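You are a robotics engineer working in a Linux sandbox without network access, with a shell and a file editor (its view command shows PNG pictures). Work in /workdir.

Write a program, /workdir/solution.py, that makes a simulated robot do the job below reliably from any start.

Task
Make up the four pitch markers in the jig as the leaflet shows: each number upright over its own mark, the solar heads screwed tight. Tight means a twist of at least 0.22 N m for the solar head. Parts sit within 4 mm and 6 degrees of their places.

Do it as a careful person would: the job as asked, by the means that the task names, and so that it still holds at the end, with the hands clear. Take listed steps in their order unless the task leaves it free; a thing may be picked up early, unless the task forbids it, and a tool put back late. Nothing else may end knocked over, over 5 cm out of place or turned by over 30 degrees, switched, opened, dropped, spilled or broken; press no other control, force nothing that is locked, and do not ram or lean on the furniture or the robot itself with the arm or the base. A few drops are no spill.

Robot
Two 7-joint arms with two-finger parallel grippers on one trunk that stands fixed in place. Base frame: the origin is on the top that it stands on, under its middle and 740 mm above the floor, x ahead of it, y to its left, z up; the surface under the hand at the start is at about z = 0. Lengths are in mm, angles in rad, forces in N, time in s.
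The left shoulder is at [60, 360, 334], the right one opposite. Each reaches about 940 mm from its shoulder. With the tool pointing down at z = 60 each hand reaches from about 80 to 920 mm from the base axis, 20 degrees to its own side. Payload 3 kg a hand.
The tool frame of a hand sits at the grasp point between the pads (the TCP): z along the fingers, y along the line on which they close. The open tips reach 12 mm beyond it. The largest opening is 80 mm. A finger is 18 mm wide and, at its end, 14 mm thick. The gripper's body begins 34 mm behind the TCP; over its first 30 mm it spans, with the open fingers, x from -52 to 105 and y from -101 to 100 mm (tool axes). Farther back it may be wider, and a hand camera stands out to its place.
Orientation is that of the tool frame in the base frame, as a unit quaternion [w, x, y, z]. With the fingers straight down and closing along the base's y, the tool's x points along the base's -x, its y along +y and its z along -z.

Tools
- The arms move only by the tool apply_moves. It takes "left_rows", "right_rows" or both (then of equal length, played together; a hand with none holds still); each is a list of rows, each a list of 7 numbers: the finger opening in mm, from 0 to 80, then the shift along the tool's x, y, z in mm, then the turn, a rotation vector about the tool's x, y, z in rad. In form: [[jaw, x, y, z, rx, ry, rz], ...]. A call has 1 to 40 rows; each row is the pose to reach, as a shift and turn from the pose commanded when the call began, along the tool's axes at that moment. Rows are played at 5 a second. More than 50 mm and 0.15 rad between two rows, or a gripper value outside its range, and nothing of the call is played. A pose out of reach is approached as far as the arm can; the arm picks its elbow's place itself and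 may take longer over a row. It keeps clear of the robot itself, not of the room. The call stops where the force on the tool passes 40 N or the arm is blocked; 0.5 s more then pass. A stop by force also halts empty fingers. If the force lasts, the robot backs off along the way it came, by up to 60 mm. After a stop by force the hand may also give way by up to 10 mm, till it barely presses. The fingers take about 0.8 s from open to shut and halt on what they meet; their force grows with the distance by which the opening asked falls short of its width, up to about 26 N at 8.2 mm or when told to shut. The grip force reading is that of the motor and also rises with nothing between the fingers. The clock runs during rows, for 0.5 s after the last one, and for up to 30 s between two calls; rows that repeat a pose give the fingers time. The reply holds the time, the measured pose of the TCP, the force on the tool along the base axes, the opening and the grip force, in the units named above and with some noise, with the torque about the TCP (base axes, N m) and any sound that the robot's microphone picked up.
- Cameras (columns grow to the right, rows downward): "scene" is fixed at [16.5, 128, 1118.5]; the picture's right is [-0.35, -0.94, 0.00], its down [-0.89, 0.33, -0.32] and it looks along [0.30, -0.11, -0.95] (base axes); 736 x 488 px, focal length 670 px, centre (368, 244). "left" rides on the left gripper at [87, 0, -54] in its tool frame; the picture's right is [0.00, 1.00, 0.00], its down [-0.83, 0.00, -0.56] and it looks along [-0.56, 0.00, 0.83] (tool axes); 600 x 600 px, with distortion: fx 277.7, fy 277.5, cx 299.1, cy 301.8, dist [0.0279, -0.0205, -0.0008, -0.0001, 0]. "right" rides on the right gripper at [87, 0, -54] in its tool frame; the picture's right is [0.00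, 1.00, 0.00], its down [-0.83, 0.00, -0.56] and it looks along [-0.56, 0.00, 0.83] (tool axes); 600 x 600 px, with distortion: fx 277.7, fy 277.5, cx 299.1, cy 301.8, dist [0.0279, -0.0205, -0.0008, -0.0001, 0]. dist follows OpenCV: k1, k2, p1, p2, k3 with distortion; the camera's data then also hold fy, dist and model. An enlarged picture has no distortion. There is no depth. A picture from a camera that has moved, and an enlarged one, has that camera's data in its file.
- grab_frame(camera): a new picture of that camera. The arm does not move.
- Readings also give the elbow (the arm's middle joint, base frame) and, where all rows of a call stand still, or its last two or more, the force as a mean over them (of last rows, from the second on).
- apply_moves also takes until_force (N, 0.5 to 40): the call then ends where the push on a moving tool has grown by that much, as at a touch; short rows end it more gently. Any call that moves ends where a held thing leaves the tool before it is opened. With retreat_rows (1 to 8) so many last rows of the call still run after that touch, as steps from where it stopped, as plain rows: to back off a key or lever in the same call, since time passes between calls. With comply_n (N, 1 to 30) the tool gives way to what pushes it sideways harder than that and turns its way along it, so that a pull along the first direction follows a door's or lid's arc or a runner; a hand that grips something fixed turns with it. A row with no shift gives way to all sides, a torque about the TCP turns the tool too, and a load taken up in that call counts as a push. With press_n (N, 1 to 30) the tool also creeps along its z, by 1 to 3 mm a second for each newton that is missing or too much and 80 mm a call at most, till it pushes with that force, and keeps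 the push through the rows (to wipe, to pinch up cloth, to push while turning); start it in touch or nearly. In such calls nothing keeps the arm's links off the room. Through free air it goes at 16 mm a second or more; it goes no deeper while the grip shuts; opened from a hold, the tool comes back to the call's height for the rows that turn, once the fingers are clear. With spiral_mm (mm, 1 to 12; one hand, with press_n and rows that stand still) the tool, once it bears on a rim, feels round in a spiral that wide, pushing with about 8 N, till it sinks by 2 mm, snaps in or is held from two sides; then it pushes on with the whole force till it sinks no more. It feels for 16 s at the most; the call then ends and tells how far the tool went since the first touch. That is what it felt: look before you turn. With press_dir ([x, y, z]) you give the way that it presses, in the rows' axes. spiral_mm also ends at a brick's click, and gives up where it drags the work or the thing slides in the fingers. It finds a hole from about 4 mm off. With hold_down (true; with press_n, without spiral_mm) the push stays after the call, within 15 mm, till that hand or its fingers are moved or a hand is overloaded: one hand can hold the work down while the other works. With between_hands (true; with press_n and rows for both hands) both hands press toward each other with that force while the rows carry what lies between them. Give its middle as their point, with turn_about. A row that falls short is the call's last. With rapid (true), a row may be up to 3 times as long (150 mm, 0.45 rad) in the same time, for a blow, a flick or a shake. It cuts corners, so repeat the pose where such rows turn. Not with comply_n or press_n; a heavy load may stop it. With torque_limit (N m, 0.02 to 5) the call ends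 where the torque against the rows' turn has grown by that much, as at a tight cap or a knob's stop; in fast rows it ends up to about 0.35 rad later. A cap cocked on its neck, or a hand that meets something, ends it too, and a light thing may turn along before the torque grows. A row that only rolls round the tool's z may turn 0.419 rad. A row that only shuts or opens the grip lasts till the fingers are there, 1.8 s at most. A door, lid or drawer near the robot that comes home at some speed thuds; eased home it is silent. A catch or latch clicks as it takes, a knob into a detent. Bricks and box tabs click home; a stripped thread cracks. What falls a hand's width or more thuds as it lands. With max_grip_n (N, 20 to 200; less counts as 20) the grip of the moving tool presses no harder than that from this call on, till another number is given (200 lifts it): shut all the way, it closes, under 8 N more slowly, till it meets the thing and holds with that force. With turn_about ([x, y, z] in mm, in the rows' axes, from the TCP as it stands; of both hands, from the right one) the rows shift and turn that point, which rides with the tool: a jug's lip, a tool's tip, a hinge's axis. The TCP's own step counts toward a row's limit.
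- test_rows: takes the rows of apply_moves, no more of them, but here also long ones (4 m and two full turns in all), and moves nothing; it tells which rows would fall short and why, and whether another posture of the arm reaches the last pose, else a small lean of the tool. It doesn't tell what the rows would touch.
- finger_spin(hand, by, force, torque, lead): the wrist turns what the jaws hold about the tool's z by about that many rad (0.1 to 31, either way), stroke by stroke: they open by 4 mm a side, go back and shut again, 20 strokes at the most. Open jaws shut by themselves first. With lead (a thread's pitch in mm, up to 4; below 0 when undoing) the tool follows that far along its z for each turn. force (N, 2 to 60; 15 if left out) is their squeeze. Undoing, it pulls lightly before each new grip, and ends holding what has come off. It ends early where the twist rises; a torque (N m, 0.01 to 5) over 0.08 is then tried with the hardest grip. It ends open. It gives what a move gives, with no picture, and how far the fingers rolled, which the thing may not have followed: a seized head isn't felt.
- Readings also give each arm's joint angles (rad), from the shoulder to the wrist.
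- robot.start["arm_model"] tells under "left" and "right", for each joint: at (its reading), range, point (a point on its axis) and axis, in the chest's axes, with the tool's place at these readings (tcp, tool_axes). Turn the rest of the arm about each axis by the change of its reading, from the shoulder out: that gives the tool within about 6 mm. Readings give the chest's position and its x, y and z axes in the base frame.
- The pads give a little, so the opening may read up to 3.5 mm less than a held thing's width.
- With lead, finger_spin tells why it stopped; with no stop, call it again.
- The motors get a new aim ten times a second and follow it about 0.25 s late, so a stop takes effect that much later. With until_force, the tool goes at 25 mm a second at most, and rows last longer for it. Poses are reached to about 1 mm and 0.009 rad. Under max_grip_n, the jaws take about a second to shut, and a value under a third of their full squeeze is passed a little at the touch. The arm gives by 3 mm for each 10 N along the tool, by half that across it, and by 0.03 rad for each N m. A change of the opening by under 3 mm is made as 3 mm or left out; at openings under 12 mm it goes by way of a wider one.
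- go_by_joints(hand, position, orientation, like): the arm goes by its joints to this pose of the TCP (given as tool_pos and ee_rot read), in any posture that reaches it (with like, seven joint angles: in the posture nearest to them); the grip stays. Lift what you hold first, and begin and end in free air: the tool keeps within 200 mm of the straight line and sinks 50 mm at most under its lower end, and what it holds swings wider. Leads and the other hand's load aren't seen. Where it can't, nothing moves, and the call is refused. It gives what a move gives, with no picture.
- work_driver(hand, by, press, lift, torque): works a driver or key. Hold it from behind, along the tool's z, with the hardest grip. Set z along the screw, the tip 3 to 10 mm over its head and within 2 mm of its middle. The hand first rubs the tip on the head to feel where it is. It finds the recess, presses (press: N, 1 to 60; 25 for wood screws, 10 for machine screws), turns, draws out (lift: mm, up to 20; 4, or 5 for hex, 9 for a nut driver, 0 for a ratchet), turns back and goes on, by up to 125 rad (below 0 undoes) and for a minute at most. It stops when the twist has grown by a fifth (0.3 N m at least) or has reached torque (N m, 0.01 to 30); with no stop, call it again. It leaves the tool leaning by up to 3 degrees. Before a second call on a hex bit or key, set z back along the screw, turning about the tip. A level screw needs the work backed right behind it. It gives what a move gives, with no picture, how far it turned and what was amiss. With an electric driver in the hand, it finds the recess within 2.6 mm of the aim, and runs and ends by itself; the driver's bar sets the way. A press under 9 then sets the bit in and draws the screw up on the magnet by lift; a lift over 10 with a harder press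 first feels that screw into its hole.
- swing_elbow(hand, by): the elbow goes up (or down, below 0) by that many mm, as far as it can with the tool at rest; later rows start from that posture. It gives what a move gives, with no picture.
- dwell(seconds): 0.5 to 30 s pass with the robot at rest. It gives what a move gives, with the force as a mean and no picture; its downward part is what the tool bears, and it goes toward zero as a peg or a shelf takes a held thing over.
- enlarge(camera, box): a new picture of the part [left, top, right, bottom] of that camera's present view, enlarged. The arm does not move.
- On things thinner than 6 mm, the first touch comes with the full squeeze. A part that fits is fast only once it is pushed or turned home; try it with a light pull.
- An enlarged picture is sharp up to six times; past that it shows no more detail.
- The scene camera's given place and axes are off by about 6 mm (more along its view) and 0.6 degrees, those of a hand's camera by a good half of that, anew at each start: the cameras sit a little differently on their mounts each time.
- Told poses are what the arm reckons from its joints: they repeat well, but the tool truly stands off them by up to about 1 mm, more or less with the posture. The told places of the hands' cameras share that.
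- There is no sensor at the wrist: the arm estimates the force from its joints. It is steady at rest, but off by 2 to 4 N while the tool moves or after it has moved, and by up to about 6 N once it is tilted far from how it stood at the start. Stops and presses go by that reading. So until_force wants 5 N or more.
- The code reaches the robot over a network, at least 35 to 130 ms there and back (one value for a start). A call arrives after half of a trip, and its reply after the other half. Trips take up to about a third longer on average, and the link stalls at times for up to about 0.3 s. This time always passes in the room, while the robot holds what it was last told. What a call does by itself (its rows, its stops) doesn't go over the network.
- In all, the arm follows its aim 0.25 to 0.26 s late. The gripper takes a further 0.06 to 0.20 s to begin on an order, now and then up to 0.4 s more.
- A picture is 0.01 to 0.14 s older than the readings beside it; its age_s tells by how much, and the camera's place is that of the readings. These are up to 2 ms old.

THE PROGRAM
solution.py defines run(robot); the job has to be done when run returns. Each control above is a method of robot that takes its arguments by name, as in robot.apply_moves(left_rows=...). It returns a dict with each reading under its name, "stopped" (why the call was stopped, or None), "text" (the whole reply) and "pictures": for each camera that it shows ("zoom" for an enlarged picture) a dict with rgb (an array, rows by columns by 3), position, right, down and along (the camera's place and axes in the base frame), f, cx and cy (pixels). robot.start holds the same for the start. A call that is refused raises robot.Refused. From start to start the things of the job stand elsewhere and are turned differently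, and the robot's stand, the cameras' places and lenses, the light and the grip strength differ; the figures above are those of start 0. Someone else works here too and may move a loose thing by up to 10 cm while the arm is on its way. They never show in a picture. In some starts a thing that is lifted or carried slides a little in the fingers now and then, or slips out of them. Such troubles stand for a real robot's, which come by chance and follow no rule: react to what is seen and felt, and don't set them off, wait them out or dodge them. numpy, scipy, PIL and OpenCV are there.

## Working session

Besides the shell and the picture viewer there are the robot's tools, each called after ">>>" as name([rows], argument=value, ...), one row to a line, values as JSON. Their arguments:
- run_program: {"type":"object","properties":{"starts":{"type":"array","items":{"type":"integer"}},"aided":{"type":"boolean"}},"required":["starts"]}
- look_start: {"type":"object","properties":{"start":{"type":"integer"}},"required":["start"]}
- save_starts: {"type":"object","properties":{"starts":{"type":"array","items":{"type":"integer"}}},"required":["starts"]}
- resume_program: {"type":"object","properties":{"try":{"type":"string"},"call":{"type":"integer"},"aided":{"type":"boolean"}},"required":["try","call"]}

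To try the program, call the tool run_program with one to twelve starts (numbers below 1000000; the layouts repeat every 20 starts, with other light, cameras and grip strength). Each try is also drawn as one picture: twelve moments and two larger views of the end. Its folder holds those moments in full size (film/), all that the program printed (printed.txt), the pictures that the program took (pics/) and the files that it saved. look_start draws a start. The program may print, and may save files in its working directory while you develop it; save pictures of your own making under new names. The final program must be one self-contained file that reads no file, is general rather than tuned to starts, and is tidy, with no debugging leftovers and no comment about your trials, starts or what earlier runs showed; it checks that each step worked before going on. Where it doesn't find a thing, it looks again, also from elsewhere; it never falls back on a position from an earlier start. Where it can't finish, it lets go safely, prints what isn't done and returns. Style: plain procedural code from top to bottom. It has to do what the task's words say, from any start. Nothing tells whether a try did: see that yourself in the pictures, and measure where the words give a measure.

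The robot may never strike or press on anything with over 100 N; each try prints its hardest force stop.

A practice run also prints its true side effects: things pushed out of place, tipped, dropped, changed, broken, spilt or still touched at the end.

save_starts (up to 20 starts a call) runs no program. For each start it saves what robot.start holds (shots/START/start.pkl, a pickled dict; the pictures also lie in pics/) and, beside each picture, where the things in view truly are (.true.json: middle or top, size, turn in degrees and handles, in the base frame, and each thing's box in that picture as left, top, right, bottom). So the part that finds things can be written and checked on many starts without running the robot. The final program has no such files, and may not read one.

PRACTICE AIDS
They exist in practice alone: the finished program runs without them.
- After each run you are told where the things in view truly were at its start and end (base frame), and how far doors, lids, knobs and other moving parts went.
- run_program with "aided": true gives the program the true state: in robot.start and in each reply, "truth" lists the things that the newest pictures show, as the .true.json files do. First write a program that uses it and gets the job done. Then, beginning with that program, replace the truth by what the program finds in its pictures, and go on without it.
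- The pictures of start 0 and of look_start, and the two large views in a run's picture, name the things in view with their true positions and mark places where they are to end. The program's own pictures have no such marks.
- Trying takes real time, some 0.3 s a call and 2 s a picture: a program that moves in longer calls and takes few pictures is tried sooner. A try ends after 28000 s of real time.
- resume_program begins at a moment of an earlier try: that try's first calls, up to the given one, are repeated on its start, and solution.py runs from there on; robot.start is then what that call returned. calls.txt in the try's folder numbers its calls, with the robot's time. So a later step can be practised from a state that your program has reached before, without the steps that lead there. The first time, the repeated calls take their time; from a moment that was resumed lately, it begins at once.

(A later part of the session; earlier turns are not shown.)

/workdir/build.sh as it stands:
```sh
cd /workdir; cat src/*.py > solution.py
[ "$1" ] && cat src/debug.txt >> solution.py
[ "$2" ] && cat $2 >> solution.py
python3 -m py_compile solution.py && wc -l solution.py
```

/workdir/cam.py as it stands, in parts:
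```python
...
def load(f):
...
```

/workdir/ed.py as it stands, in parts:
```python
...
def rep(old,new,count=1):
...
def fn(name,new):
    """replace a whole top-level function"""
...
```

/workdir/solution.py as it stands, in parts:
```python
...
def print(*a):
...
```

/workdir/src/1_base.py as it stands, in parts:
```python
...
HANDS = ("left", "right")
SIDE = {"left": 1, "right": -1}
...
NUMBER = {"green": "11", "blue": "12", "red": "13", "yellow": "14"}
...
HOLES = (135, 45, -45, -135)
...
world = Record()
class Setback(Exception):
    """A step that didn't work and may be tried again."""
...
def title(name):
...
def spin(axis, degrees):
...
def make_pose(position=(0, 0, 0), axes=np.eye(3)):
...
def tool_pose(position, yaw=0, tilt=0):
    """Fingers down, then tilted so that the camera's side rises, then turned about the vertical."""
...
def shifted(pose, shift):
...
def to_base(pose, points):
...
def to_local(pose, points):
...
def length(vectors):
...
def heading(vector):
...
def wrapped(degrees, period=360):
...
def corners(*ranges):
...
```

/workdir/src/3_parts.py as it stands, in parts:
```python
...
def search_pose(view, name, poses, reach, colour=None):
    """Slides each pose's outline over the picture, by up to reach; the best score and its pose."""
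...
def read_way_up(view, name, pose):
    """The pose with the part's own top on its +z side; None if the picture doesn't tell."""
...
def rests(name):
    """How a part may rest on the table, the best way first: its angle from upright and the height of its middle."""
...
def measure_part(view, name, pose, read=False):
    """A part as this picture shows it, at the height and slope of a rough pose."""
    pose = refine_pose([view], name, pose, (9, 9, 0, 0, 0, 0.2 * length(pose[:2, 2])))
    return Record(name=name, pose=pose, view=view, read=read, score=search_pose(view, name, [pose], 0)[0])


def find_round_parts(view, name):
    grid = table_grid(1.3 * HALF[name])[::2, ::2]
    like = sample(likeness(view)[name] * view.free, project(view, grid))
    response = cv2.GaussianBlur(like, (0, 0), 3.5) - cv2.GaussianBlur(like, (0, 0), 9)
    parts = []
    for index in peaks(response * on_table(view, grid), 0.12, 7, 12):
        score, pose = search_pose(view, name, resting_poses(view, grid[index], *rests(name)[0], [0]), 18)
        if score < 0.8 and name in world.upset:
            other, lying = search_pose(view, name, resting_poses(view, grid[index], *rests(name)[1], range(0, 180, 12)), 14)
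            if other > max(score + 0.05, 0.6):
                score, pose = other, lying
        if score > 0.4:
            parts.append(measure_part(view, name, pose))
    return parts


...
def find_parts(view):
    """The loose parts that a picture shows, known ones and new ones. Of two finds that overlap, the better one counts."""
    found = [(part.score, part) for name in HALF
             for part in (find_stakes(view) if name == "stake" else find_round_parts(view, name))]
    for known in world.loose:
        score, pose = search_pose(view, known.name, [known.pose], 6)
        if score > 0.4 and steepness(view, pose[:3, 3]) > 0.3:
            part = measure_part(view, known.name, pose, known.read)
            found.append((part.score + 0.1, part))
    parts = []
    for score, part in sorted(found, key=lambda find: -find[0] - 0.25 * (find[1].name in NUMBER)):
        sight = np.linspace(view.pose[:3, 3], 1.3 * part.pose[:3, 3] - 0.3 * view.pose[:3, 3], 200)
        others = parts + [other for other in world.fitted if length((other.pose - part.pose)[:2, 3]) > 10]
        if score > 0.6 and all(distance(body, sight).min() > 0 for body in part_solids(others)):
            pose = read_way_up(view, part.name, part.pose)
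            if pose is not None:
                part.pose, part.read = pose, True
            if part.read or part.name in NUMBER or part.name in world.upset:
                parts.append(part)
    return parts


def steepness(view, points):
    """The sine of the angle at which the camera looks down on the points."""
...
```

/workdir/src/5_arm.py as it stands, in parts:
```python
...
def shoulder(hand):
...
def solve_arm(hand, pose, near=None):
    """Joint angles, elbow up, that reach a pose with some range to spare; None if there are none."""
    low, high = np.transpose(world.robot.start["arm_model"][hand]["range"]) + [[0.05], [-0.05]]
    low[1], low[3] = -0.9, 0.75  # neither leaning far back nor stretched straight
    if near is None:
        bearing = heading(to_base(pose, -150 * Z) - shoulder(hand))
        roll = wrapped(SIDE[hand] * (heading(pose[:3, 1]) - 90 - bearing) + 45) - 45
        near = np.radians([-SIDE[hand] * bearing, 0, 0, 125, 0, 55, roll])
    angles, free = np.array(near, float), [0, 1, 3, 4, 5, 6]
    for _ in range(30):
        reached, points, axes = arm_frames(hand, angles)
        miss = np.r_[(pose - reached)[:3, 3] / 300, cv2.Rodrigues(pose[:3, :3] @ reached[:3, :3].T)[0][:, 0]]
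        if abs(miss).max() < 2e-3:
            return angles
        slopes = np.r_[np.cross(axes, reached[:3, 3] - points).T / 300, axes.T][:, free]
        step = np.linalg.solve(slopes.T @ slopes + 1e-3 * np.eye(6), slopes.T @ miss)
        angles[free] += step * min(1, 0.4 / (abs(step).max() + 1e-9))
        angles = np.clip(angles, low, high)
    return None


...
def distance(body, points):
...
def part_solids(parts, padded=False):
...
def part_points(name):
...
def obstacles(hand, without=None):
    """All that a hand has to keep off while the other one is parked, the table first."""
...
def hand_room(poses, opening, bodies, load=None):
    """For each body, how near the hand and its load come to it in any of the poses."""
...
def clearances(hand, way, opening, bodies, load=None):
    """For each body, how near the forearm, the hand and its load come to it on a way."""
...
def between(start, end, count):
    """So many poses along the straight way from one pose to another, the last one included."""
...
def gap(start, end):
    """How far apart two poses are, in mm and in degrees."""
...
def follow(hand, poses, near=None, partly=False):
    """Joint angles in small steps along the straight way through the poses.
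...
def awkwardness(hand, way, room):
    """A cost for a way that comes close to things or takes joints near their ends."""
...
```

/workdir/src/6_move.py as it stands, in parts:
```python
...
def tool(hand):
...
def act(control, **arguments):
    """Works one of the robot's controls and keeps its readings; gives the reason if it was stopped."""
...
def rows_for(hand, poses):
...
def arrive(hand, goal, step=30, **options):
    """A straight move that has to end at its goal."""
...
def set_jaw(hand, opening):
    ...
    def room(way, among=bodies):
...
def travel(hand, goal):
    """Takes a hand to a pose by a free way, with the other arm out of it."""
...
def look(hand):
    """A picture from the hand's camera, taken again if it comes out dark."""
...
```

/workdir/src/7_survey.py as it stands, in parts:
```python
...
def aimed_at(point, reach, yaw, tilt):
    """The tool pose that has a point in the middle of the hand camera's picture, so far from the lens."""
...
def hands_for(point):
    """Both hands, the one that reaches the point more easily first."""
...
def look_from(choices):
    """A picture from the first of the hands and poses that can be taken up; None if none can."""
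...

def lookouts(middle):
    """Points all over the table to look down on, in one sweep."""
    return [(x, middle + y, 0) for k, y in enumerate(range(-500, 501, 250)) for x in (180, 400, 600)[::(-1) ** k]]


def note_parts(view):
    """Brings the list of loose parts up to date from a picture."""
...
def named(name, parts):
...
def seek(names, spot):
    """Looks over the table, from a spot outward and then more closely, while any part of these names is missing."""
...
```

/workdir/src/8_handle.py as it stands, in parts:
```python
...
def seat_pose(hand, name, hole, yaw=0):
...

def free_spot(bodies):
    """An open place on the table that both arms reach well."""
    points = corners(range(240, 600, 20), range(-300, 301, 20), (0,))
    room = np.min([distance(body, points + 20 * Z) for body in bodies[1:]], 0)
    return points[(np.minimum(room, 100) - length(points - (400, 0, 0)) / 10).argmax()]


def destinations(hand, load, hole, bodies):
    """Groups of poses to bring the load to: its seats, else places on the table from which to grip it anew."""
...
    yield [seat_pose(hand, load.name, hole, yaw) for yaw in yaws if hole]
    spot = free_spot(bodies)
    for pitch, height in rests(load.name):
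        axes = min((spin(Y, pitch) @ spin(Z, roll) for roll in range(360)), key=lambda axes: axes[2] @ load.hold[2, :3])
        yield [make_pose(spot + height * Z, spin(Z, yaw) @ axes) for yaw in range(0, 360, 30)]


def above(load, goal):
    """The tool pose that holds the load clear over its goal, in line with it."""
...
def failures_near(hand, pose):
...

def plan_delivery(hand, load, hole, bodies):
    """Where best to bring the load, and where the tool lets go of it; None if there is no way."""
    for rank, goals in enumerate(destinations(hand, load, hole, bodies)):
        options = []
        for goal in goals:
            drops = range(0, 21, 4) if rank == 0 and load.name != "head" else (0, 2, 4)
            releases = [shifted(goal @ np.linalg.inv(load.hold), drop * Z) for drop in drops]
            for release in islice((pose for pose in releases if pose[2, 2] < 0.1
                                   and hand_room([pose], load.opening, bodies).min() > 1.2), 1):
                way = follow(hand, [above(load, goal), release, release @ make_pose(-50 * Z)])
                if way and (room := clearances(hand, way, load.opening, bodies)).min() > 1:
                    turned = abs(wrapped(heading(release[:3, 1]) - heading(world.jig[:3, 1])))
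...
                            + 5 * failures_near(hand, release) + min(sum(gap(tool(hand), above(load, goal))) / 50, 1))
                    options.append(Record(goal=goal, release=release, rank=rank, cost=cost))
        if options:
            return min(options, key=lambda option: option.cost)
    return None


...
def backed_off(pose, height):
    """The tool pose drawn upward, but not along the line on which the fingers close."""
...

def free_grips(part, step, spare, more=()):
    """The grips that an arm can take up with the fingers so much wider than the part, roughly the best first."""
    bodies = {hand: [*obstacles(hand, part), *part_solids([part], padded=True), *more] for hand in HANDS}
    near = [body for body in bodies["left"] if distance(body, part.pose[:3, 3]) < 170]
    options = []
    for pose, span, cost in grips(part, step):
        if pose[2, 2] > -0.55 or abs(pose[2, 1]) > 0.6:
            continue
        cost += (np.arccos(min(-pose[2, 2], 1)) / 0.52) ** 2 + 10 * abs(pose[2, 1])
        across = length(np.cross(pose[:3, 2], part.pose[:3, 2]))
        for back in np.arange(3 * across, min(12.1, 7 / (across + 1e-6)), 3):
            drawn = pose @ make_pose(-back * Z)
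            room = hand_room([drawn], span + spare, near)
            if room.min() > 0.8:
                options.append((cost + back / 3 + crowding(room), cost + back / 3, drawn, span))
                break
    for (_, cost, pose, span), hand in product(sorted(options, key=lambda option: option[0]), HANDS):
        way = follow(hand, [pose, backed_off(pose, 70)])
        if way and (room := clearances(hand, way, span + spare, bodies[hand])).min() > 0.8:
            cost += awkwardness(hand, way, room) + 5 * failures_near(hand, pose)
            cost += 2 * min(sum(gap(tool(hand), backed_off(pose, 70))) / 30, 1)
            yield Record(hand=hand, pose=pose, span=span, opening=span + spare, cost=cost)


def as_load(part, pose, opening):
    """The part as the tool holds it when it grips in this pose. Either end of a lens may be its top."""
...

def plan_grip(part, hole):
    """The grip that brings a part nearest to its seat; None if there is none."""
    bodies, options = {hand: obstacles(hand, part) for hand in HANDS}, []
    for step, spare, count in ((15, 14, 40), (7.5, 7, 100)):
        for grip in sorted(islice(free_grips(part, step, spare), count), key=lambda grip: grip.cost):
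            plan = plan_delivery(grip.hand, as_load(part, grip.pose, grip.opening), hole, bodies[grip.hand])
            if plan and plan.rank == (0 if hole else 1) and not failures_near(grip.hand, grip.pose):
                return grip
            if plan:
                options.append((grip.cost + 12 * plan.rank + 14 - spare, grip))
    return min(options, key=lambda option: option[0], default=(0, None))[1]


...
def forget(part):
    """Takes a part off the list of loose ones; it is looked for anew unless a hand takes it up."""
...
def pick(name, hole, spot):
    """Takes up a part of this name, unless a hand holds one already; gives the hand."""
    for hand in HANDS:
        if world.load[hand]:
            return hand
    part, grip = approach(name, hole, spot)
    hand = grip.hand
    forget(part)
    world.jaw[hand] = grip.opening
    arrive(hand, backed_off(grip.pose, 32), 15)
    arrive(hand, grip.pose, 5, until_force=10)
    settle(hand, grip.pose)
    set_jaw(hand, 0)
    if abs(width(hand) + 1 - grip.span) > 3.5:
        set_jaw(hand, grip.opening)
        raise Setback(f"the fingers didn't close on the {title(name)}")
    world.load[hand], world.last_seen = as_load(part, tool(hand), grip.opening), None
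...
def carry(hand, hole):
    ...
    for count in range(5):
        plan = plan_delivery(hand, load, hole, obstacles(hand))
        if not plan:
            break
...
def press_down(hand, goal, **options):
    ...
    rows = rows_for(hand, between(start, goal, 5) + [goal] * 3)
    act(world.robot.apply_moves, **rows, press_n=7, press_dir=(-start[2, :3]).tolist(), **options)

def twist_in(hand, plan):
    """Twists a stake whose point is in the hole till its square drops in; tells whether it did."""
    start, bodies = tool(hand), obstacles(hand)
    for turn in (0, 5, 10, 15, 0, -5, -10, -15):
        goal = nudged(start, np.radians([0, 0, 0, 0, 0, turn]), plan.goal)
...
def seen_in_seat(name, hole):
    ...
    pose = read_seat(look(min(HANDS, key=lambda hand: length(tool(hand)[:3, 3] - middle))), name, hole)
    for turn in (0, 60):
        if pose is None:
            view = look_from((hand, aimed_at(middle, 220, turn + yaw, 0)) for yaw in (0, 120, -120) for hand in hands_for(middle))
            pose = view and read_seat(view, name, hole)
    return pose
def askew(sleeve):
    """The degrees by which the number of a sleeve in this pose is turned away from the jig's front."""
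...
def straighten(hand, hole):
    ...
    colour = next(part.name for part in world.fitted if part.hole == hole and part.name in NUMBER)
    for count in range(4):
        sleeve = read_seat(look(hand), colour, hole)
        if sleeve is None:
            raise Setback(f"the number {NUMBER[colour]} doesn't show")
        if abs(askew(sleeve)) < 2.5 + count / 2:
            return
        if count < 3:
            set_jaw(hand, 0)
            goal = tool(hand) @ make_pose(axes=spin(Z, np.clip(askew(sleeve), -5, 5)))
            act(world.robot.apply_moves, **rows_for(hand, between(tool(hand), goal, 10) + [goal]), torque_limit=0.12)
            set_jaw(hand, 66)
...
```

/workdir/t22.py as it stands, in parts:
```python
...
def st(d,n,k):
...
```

View /workdir/m.png

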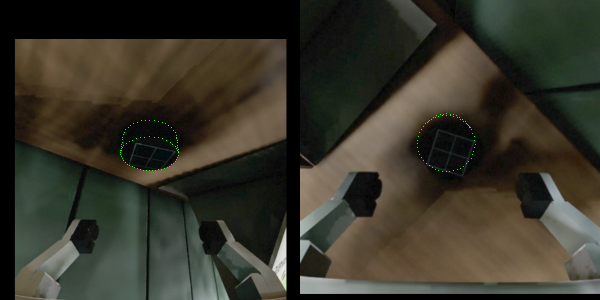

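```bash
cd /workdir; grep -E "^\[(3[4-9][0-9]) " runs/030_start37/log.txt | grep -E "GRIP" | head -9 | cut -c1-130; grep -E "^\[(16[3-9]|17[0-2]) " runs/030_start37/log.txt | sed 's/ F \[[^]]*\]//' | cut -c1-130 | tail -8; ls runs/030_start37/state3* | tr '\n' ' '
```

```text
[346 754s] GRIP red [240.0, -120.0, 21.8] [0.87, -0.5, 0.0] ('left', -30, 0.26, 57.6, 10.4) 72.05
[349 787s] GRIP red [239.91, -117.42, 21.8] [0.86, -0.51, 0.0] ('right', -31, 0.48, 57.6, 17.2) 5.5
[356 807s] GRIP red [240.24, -117.61, 21.8] [0.87, -0.5, 0.0] ('left', -30, 0.26, 57.6, 10.4) 71.32
[363 850s] GRIP red [240.09, -117.29, 21.8] [0.86, -0.51, 0.0] ('right', -31, 0.48, 57.6, 17.2) 6.03
[370 869s] GRIP red [239.99, -117.58, 21.8] [0.86, -0.5, 0.0] ('left', -30, 0.26, 57.6, 10.4) 69.14
[377 912s] GRIP red [239.96, -117.21, 21.8] [0.86, -0.51, 0.0] ('right', -31, 0.48, 57.6, 17.2) 5.92
[384 933s] GRIP red [240.07, -117.11, 21.8] [0.86, -0.5, 0.0] ('left', -30, 0.26, 57.6, 10.4) 70.36
[391 975s] GRIP red [239.94, -117.58, 21.8] [0.86, -0.51, 0.0] ('right', -31, 0.48, 57.6, 17.2) 5.52
[398 994s] GRIP red [239.98, -117.32, 21.8] [0.86, -0.5, 0.0] ('left', -30, 0.26, 57.6, 10.4) 70.27
[166 343s] STEP stake -45
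[166 343s] GRIP stake [477.33, -334.81, 16.3] [-0.93, -0.34, -0.14] ('right', -160, 0.01, 23, 28.5) 6.56
[167 343s]   go_by pick/approach/travel/go_to/turn_joints r [434.8, -350.7, 86.0] w 80.1  
[169 358s]   SEE blue:0.73/0.5 lens:0.76/0.7 head:0.66/1.7 stake:0.58/0.9
[169 358s] GRIP stake [478.38, -334.75, 16.3] [-0.94, -0.32, -0.14] ('right', -161, 0.01, 23, 26.5) 6.55
[170 358s]   apply pick/arrive/glide r [435.6, -349.4, 48.2] w 23.0  
[171 366s]   apply pick/arrive/glide r [435.2, -349.6, 16.1] w 23.0  {'stopped': 'stopped in row 8 (right hand): the force on the 
[172 369s]   apply pick/set_jaw r [435.2, -349.6, 16.2] w 14.6  {'stops so far': '1, the hardest at 40 N'}
runs/030_start37/state302.pkl runs/030_start37/state325.pkl runs/030_start37/state346.pkl runs/030_start37/state398.pkl 
```

```bash
cd /workdir; export OMP_NUM_THREADS=1; python3 - <<'E'
from ed import *
rep('''        near = np.radians([-SIDE[hand] * bearing, 0, 0, 125, 0, 55, roll])
''','''        near = np.clip(np.radians([-SIDE[hand] * bearing, 0, 0, 125, 0, 55, roll]), low, high)
    low, high = np.minimum(low, near), np.maximum(high, near)
''')
fn('free_spot','''
def resting_places(hand, name, bodies):
    """For each way in which a part may rest: poses on the open table in which the hand can grip it anew, nearer its top."""
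    points = to_base(world.jig, corners(range(-200, 300, 20), range(-500, 501, 20), (-30,)))
    merit = np.min([np.minimum(distance(body, points), 120) for body in bodies[1:]], 0)
    merit -= abs(length((points - shoulder(hand))[:, :2]) - 480) / 5 + length(points - world.jig[:3, 3]) / 20
    places = [[] for _ in rests(name)]
    for _ in range(3):
        spot = points[merit.argmax()]
        merit[length(points - spot) < 150] = -np.inf
        for yaw, (poses, (pitch, height)) in product(range(0, 360, 30), zip(places, rests(name))):
            grip = tool_pose(spot, yaw, min(pitch, 45))
            way = follow(hand, [grip, shifted(grip, 70 * Z)])
            if way and clearances(hand, way, 80, bodies[1:]).min() > 12:
                poses.append(make_pose((*spot[:2], height), spin(Z, yaw) @ spin(Y, pitch)))
    return places
''')
fn('destinations','')
fn('plan_delivery','''
def plan_delivery(hand, load, goals, rank, bodies):
    """The goal that the load is best brought to, and where the tool lets go of it; None if there is no way.

    The rank is 0 for a seat in a marker, and higher the more grips are still to come.
    """
    options = []
    for goal in goals:
        drops = range(0, 21, 4) if rank == 0 and load.name != "head" else (0, 2, 4)
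        releases = [shifted(goal @ np.linalg.inv(load.hold), drop * Z) for drop in drops]
        for release in islice((pose for pose in releases if pose[2, 2] < 0.1
                               and hand_room([pose], load.opening, bodies).min() > 1.2), 1):
            way = follow(hand, [above(load, goal), release, release @ make_pose(-50 * Z)])
            if way and (room := clearances(hand, way, load.opening, bodies)).min() > 1:
                turned = abs(wrapped(heading(release[:3, 1]) - heading(world.jig[:3, 1])))
                cost = (awkwardness(hand, way, room) + (release - releases[0])[2, 3] / 4 + turned / 400
                        + 5 * failures_near(hand, release) + min(sum(gap(tool(hand), above(load, goal))) / 50, 1))
                options.append(Record(goal=goal, release=release, rank=rank, cost=cost))
    return min(options, key=lambda option: option.cost, default=None)


def plan_seating(hand, load, hole, bodies):
    yaws = range(0, 360, 120 if load.name in NUMBER else 90 if load.name == "stake" else 20)
    return plan_delivery(hand, load, [seat_pose(hand, load.name, hole, yaw) for yaw in yaws if hole], 0, bodies)


def plan_setting_down(hand, load, places, bodies):
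    for rank, poses in enumerate(places, 1):
        rolls = [make_pose(axes=spin(Z, roll)) for roll in range(0, 360, 2) if poses]
        roll = min(rolls, key=lambda roll: (poses[0] @ roll)[2, :3] @ load.hold[2, :3], default=None)
        if plan := plan_delivery(hand, load, [pose @ roll for pose in poses], rank, bodies):
            return plan
    return None
''')
rep('''def free_grips(part, step, spare, more=()):
    """The grips that an arm can take up with the fingers so much wider than the part, roughly the best first."""''','''def free_grips(part, step, spare, more=(), like=None):
    """The grips that an arm can take up with the fingers so much wider than the part, roughly the best first.

    more are further obstacles; with like, only grips close to that one count.
    """''')
rep('''        if pose[2, 2] > -0.55 or abs(pose[2, 1]) > 0.6:''','''        if pose[2, 2] > -0.55 or abs(pose[2, 1]) > 0.6 or like and max(gap(pose, like.pose)) > 16:''')
rep('''key=lambda option: option[0]), HANDS):''','''key=lambda option: option[0]), [like.hand] if like else HANDS):''')
rep('''            if room.min() > 0.8:''','''            if room.min() > 1.3:''')
fn('plan_grip','''
def plan_grip(part, hole, like=None):
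    """The grip that brings a part nearest to its seat, with the rank of that move; None if there is none."""
    bodies, others = {hand: obstacles(hand, part) for hand in HANDS}, []
    for step, spare, count in ((15, 14, 40), (7.5, 7, 100)):
        for grip in sorted(islice(free_grips(part, step, spare, like=like), count), key=lambda grip: grip.cost):
            grip.load, grip.rank = as_load(part, grip.pose, grip.opening), 0
            if not failures_near(grip.hand, grip.pose) and plan_seating(grip.hand, grip.load, hole, bodies[grip.hand]):
                return grip
            grip.cost += 14 - spare
            others.append(grip)
    places = {hand: resting_places(hand, part.name, bodies[hand]) for hand in {grip.hand for grip in others}}
    best = None
    for grip in sorted(others, key=lambda grip: grip.cost + 15 * grip.load.hold[2, 2])[:12]:
        plan = plan_setting_down(grip.hand, grip.load, places[grip.hand], bodies[grip.hand])
        if plan and (not best or grip.cost + 20 * plan.rank < best.cost + 20 * best.rank):
            best, best.rank = grip, plan.rank
        if best and best.rank == 1:
            break
    return best
''')
fn('approach','''
def choose_grip(parts, hole, former):
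    """The first of the parts that can be gripped, and how. The former grip is kept while it is as good."""
    for part in parts:
        grip = former and plan_grip(part, hole, former)
        if not grip or grip.rank > former.rank:
            grip = plan_grip(part, hole)
        if grip:
            return part, grip
    for part in parts:
        forget(part)
    raise Setback(f"no {title(parts[0].name)} can be reached")


def approach(name, hole, spot):
    """Brings a hand over the part of this name nearest to a spot, following it if it moves; gives it and its grip."""
    grip = None
    for count in range(8):
        if not named(name, world.loose):
            seek([name], spot)
        parts = sorted(named(name, world.loose), key=lambda part: length(part.pose[:3, 3] - spot))
        if not parts:
            raise Setback(f"no {title(name)} can be found")
        if not parts[0].read and count < 2:
            note_parts(look_across(parts[0].pose[:3, 3], heading(parts[0].pose[:3, 2]) + 180 * count))
            continue
        part, grip = choose_grip(parts, hole, grip)
        over, spot, world.aim = backed_off(grip.pose, 70), part.pose[:3, 3], (grip.hand, grip.pose)
        if count and max(gap(tool(grip.hand), over)) < 9:
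            if part.view is world.view:
                return part, grip
            forget(part)
            raise Setback(f"the {title(name)} doesn't show where it was")
        travel(grip.hand, over)
        set_jaw(grip.hand, 80)
        note_parts(look(grip.hand))
    raise Setback(f"the {title(name)} doesn't keep still")
''')
rep('''def lookouts(middle):''','''def look_across(point, yaw):
    """A close, slanting picture of a point, looking about toward a heading."""
    return look_from((hand, aimed_at(point, reach, yaw + turn, 0)) for reach in (220, 320)
                     for turn in (0, 40, -40, 180, 140, -140) for hand in hands_for(point))


def lookouts(middle):''')
rep('''    for turn in (0, 60):
        if pose is None:
            view = look_from((hand, aimed_at(middle, 220, turn + yaw, 0)) for yaw in (0, 120, -120) for hand in hands_for(middle))
''','''    for yaw in (0, 60):
        if pose is None:
            view = look_across(middle, yaw)
''')
rep('''        plan = plan_delivery(hand, load, hole, obstacles(hand))
''','''        bodies = obstacles(hand)
        plan = (plan_seating(hand, load, hole, bodies)
                or plan_setting_down(hand, load, resting_places(hand, load.name, bodies), bodies))
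''')
rep("arrive(hand, grip.pose, 5, until_force=10)","arrive(hand, grip.pose, 3, until_force=10)")
rep("for turn in (0, 5, 10, 15, 0, -5, -10, -15):","for turn in (0, 7, 15, 0, -7, -15, 0, 15, 0, -15, 0, 15):")
rep('''    """Twists a stake whose point is in the hole till its square drops in; tells whether it did."""''','''    """Twists a stake whose point is in the hole to and fro till its square drops in; tells whether it did."""''')
rep("press_n=7","press_n=9")
rep('''    for count in range(4):
        sleeve = read''','''    blocked = False
    for count in range(4):
        sleeve = read''')
rep("if abs(askew(sleeve)) < 2.5 + count / 2:","if abs(askew(sleeve)) < (5.5 if blocked or count == 3 else 2.5):")
rep("        if count < 3:\n            set_jaw(hand, 0)","        if count < 3 and not blocked:\n            set_jaw(hand, 0)")
rep("            act(world.robot.apply_moves, **rows_for(hand, between(tool(hand), goal, 10) + [goal]), torque_limit=0.12)","            rows = rows_for(hand, between(tool(hand), goal, 10) + [goal])\n            blocked = act(world.robot.apply_moves, **rows, torque_limit=0.12)")
rep('''    return Record(name=name, pose=pose, view=view, read=read, score=search_pose(view, name, [pose], 0)[0])''','''    part = Record(name=name, pose=pose, view=view, read=read, score=search_pose(view, name, [pose], 0)[0])
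    pose = read_way_up(view, name, pose)
    if pose is not None:
        printed = name in NUMBER or name == "head" and to_local(pose, view.pose[:3, 3])[2] > 0
        part.pose, part.read, part.score = pose, True, part.score + 0.3 * printed
    return part''')
rep('''    """A part as this picture shows it, at the height and slope of a rough pose."""''','''    """A part as this picture shows it, at the height and slope of a rough pose. A number or panel adds to its score."""''')
rep('''        if score > 0.4:
            parts.append(measure_part(view, name, pose))''','''        if score > 0.33:
            parts.append(measure_part(view, name, pose))''')
rep("if score > 0.4 and steepness(view, pose[:3, 3]) > 0.3:","if score > 0.25 and steepness(view, pose[:3, 3]) > 0.3:")
rep('''        if score > 0.6 and all(distance(body, sight).min() > 0 for body in part_solids(others)):
            pose = read_way_up(view, part.name, part.pose)
            if pose is not None:
                part.pose, part.read = pose, True
            if part.read or part.name in NUMBER or part.name in world.upset:
                parts.append(part)
''','''        least = 0.6 if part.read or part.name in NUMBER else 0.72 if part.name in world.upset else np.inf
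        if score > least and all(distance(body, sight).min() > 0 for body in part_solids(others)):
            parts.append(part)
''')
E
./build.sh debug
cat > t23.py <<'E'
from t22 import *
# kinematic chain test: a fallen part anywhere on the table
g=np.random.default_rng(int(sys.argv[1]));D=sorted(glob.glob('runs/02[569]_start*'))
for it in range(int(sys.argv[2])):
    d=D[g.integers(len(D))][5:];k=int(d.split('start')[1])%20;S=sorted(int(f.split('state')[1][:-4]) for f in glob.glob(f'runs/{d}/state*'))
    st(d,S[g.integers(len(S))],k)
    if any(world.load.values()) or len(world.fitted)>15: continue
    name,hole=list(zip(['stake']*4+list(NUMBER)+['lens']*4+['head']*4,HOLES*4))[len(world.fitted)]
    if not named(name,world.loose): continue
    part=named(name,world.loose)[0];pitch,z=rests(name)[0 if name=='stake' else 1 if name=='lens' else g.integers(1,3)]
    while True:
        part.pose=make_pose((*(part.pose[:2,3]*.0+world.jig[:2,3]+g.uniform((-300,-450),(220,450))),z),spin(Z,g.uniform(0,360))@spin(Y,pitch)@spin(Z,g.uniform(0,360)))
        if min(distance(b,to_base(part.pose,part_points(name))).min() for b in obstacles('left',part)[1:])>0: break
    t0=time.time();out=[];p0=part.pose[:2,3].round();near=min(distance(b,to_base(part.pose,part_points(name))).min() for b in obstacles('left',part)[1:])
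    for s in range(5):
        gr=plan_grip(part,hole)
        if not gr: out.append('NONE');break
        out.append(f"{gr.hand[0]}{gr.rank}")
        if gr.rank==0: break
        B=obstacles(gr.hand,part);pl=plan_setting_down(gr.hand,gr.load,resting_places(gr.hand,name,B),B);part.pose=pl.goal
    print(k,name,pitch,p0,(p0-world.jig[:2,3]).round(),round(near),*out,f'{time.time()-t0:.0f}s',flush=True)
E
(timeout 500 python3 t23.py 1 30 > o1.txt 2>&1 &  timeout 500 python3 t23.py 2 30 > o2.txt 2>&1; wait); cat o1.txt o2.txt | awk '{print}' | sed 's/  */ /g; s/\. / /g; s/\.\]/]/g' | paste - - | cut -c1-140
python3 - <<'E'
import json,glob,numpy as np
for k in range(20):
    T=[t for f in glob.glob(f'/workdir/shots/{k}/**/*.true.json',recursive=True) for t in (lambda j:j if isinstance(j,list) else j.get('things',[]))(json.load(open(f)))]
    o={t['name'] for t in T if not any(w in t['name'] for w in('marker','sleeve','head'))}
    print(k,[(n,[t.get('centre',t.get('middle')) for t in T if t['name']==n][0]) for n in o],end='; ') if o else None
E
```

```text
1583 solution.py
12 head 90 [567 -89] [ 193 -169] 25 r0 1s	3 green 90 [245 440] [-129 260] 78 l0 1s
10 stake 98 [ 283 -187] [ -91 -267] 33 l0 2s	1 green 90 [585 395] [210 415] 60 l0 1s
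3 blue 180 [ 342 -165] [ -32 -345] 25 r3 r3 r3 r3 r3 49s	6 lens 90 [ 551 -435] [ 177 -415] 17 r0 1s
6 stake 98 [510 -12] [136 8] 14 r0 6s	1 stake 98 [501 145] [126 165] 9 r0 2s
9 lens 90 [480 -95] [156 -25] 29 r0 8s	13 lens 90 [ 36 186] [-288 156] 50 r0 1s
5 head 90 [202 222] [-172 241] 67 r2 r0 16s	1 head 180 [ 160 -133] [-215 -113] 54 l3 l3 l3 l3 l3 60s
12 stake 98 [ 280 -365] [ -94 -445] 58 r1 r0 9s	6 lens 90 [271 182] [-103 202] 23 l0 1s
8 head 90 [496 -62] [ 122 -142] 57 r0 1s	10 stake 98 [ 207 -304] [-167 -384] 31 NONE 3s
4 stake 98 [ 181 -214] [-194 -195] 8 l0 6s	11 head 180 [115 70] [-260 -10] 29 r2 r0 11s
8 lens 90 [152 499] [-222 419] 44 l2 l0 6s	13 stake 98 [ 405 -251] [ 81 -281] 0 l1 l0 8s
2 head 180 [235 -13] [-140 -94] 83 l3 l3 l3 l3 l3 59s	6 stake 98 [ 468 -147] [ 94 -127] 12 NONE 4s
10 red 90 [210 394] [-164 314] 20 l2 l0 7s	13 blue 90 [ 447 -337] [ 123 -367] 40 r0 5s
5 yellow 90 [ 103 -222] [-271 -203] 13 NONE 3s	4 stake 98 [255 -10] [-120 9] 0 l1 l0 19s
10 red 180 [179 426] [-195 346] 12 l3 l3 l3 l3 l3 50s	8 head 180 [286 95] [-88 15] 32 r3 r3 r3 r3 r3 78s
4 yellow 90 [394 277] [ 19 296] 4 r0 1s	8 head 90 [ 346 -175] [ -28 -255] 38 l0 1s
9 lens 90 [332 169] [ 8 239] 15 r0 1s	10 stake 98 [ 507 -280] [ 133 -360] 20 l0 1s
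5 head 180 [192 151] [-182 170] 118 r3 r3 r3 r3 r3 43s	12 head 90 [556 336] [182 256] 11 l0 1s
8 stake 98 [265 101] [-109 21] 9 r0 3s	10 green 180 [ 574 -316] [ 200 -396] 14 r3 r3 r3 r3 r3 49s
5 head 180 [544 311] [170 330] 3 l2 l0 14s	12 head 180 [ 119 -141] [-255 -221] 91 r3 r3 r3 r3 r3 58s
5 lens 90 [503 23] [129 42] 54 r2 r0 30s	13 head 180 [ 449 -314] [ 125 -344] 41 r3 r3 r3 r3 r3 45s
5 lens 90 [261 158] [-113 177] 61 r0 1s	13 lens 90 [103 -68] [-221 -98] 26 l0 1s
13 lens 90 [ 243 -154] [ -81 -184] 27 r0 10s	1 stake 98 [ 97 159] [-278 179] 31 r1 r0 8s
3 head 180 [317 50] [ -57 -130] 0 r2 r0 18s	4 yellow 90 [491 84] [116 103] 60 r2 r0 18s
2 lens 90 [ 456 -131] [ 81 -212] 22 r0 1s	
```

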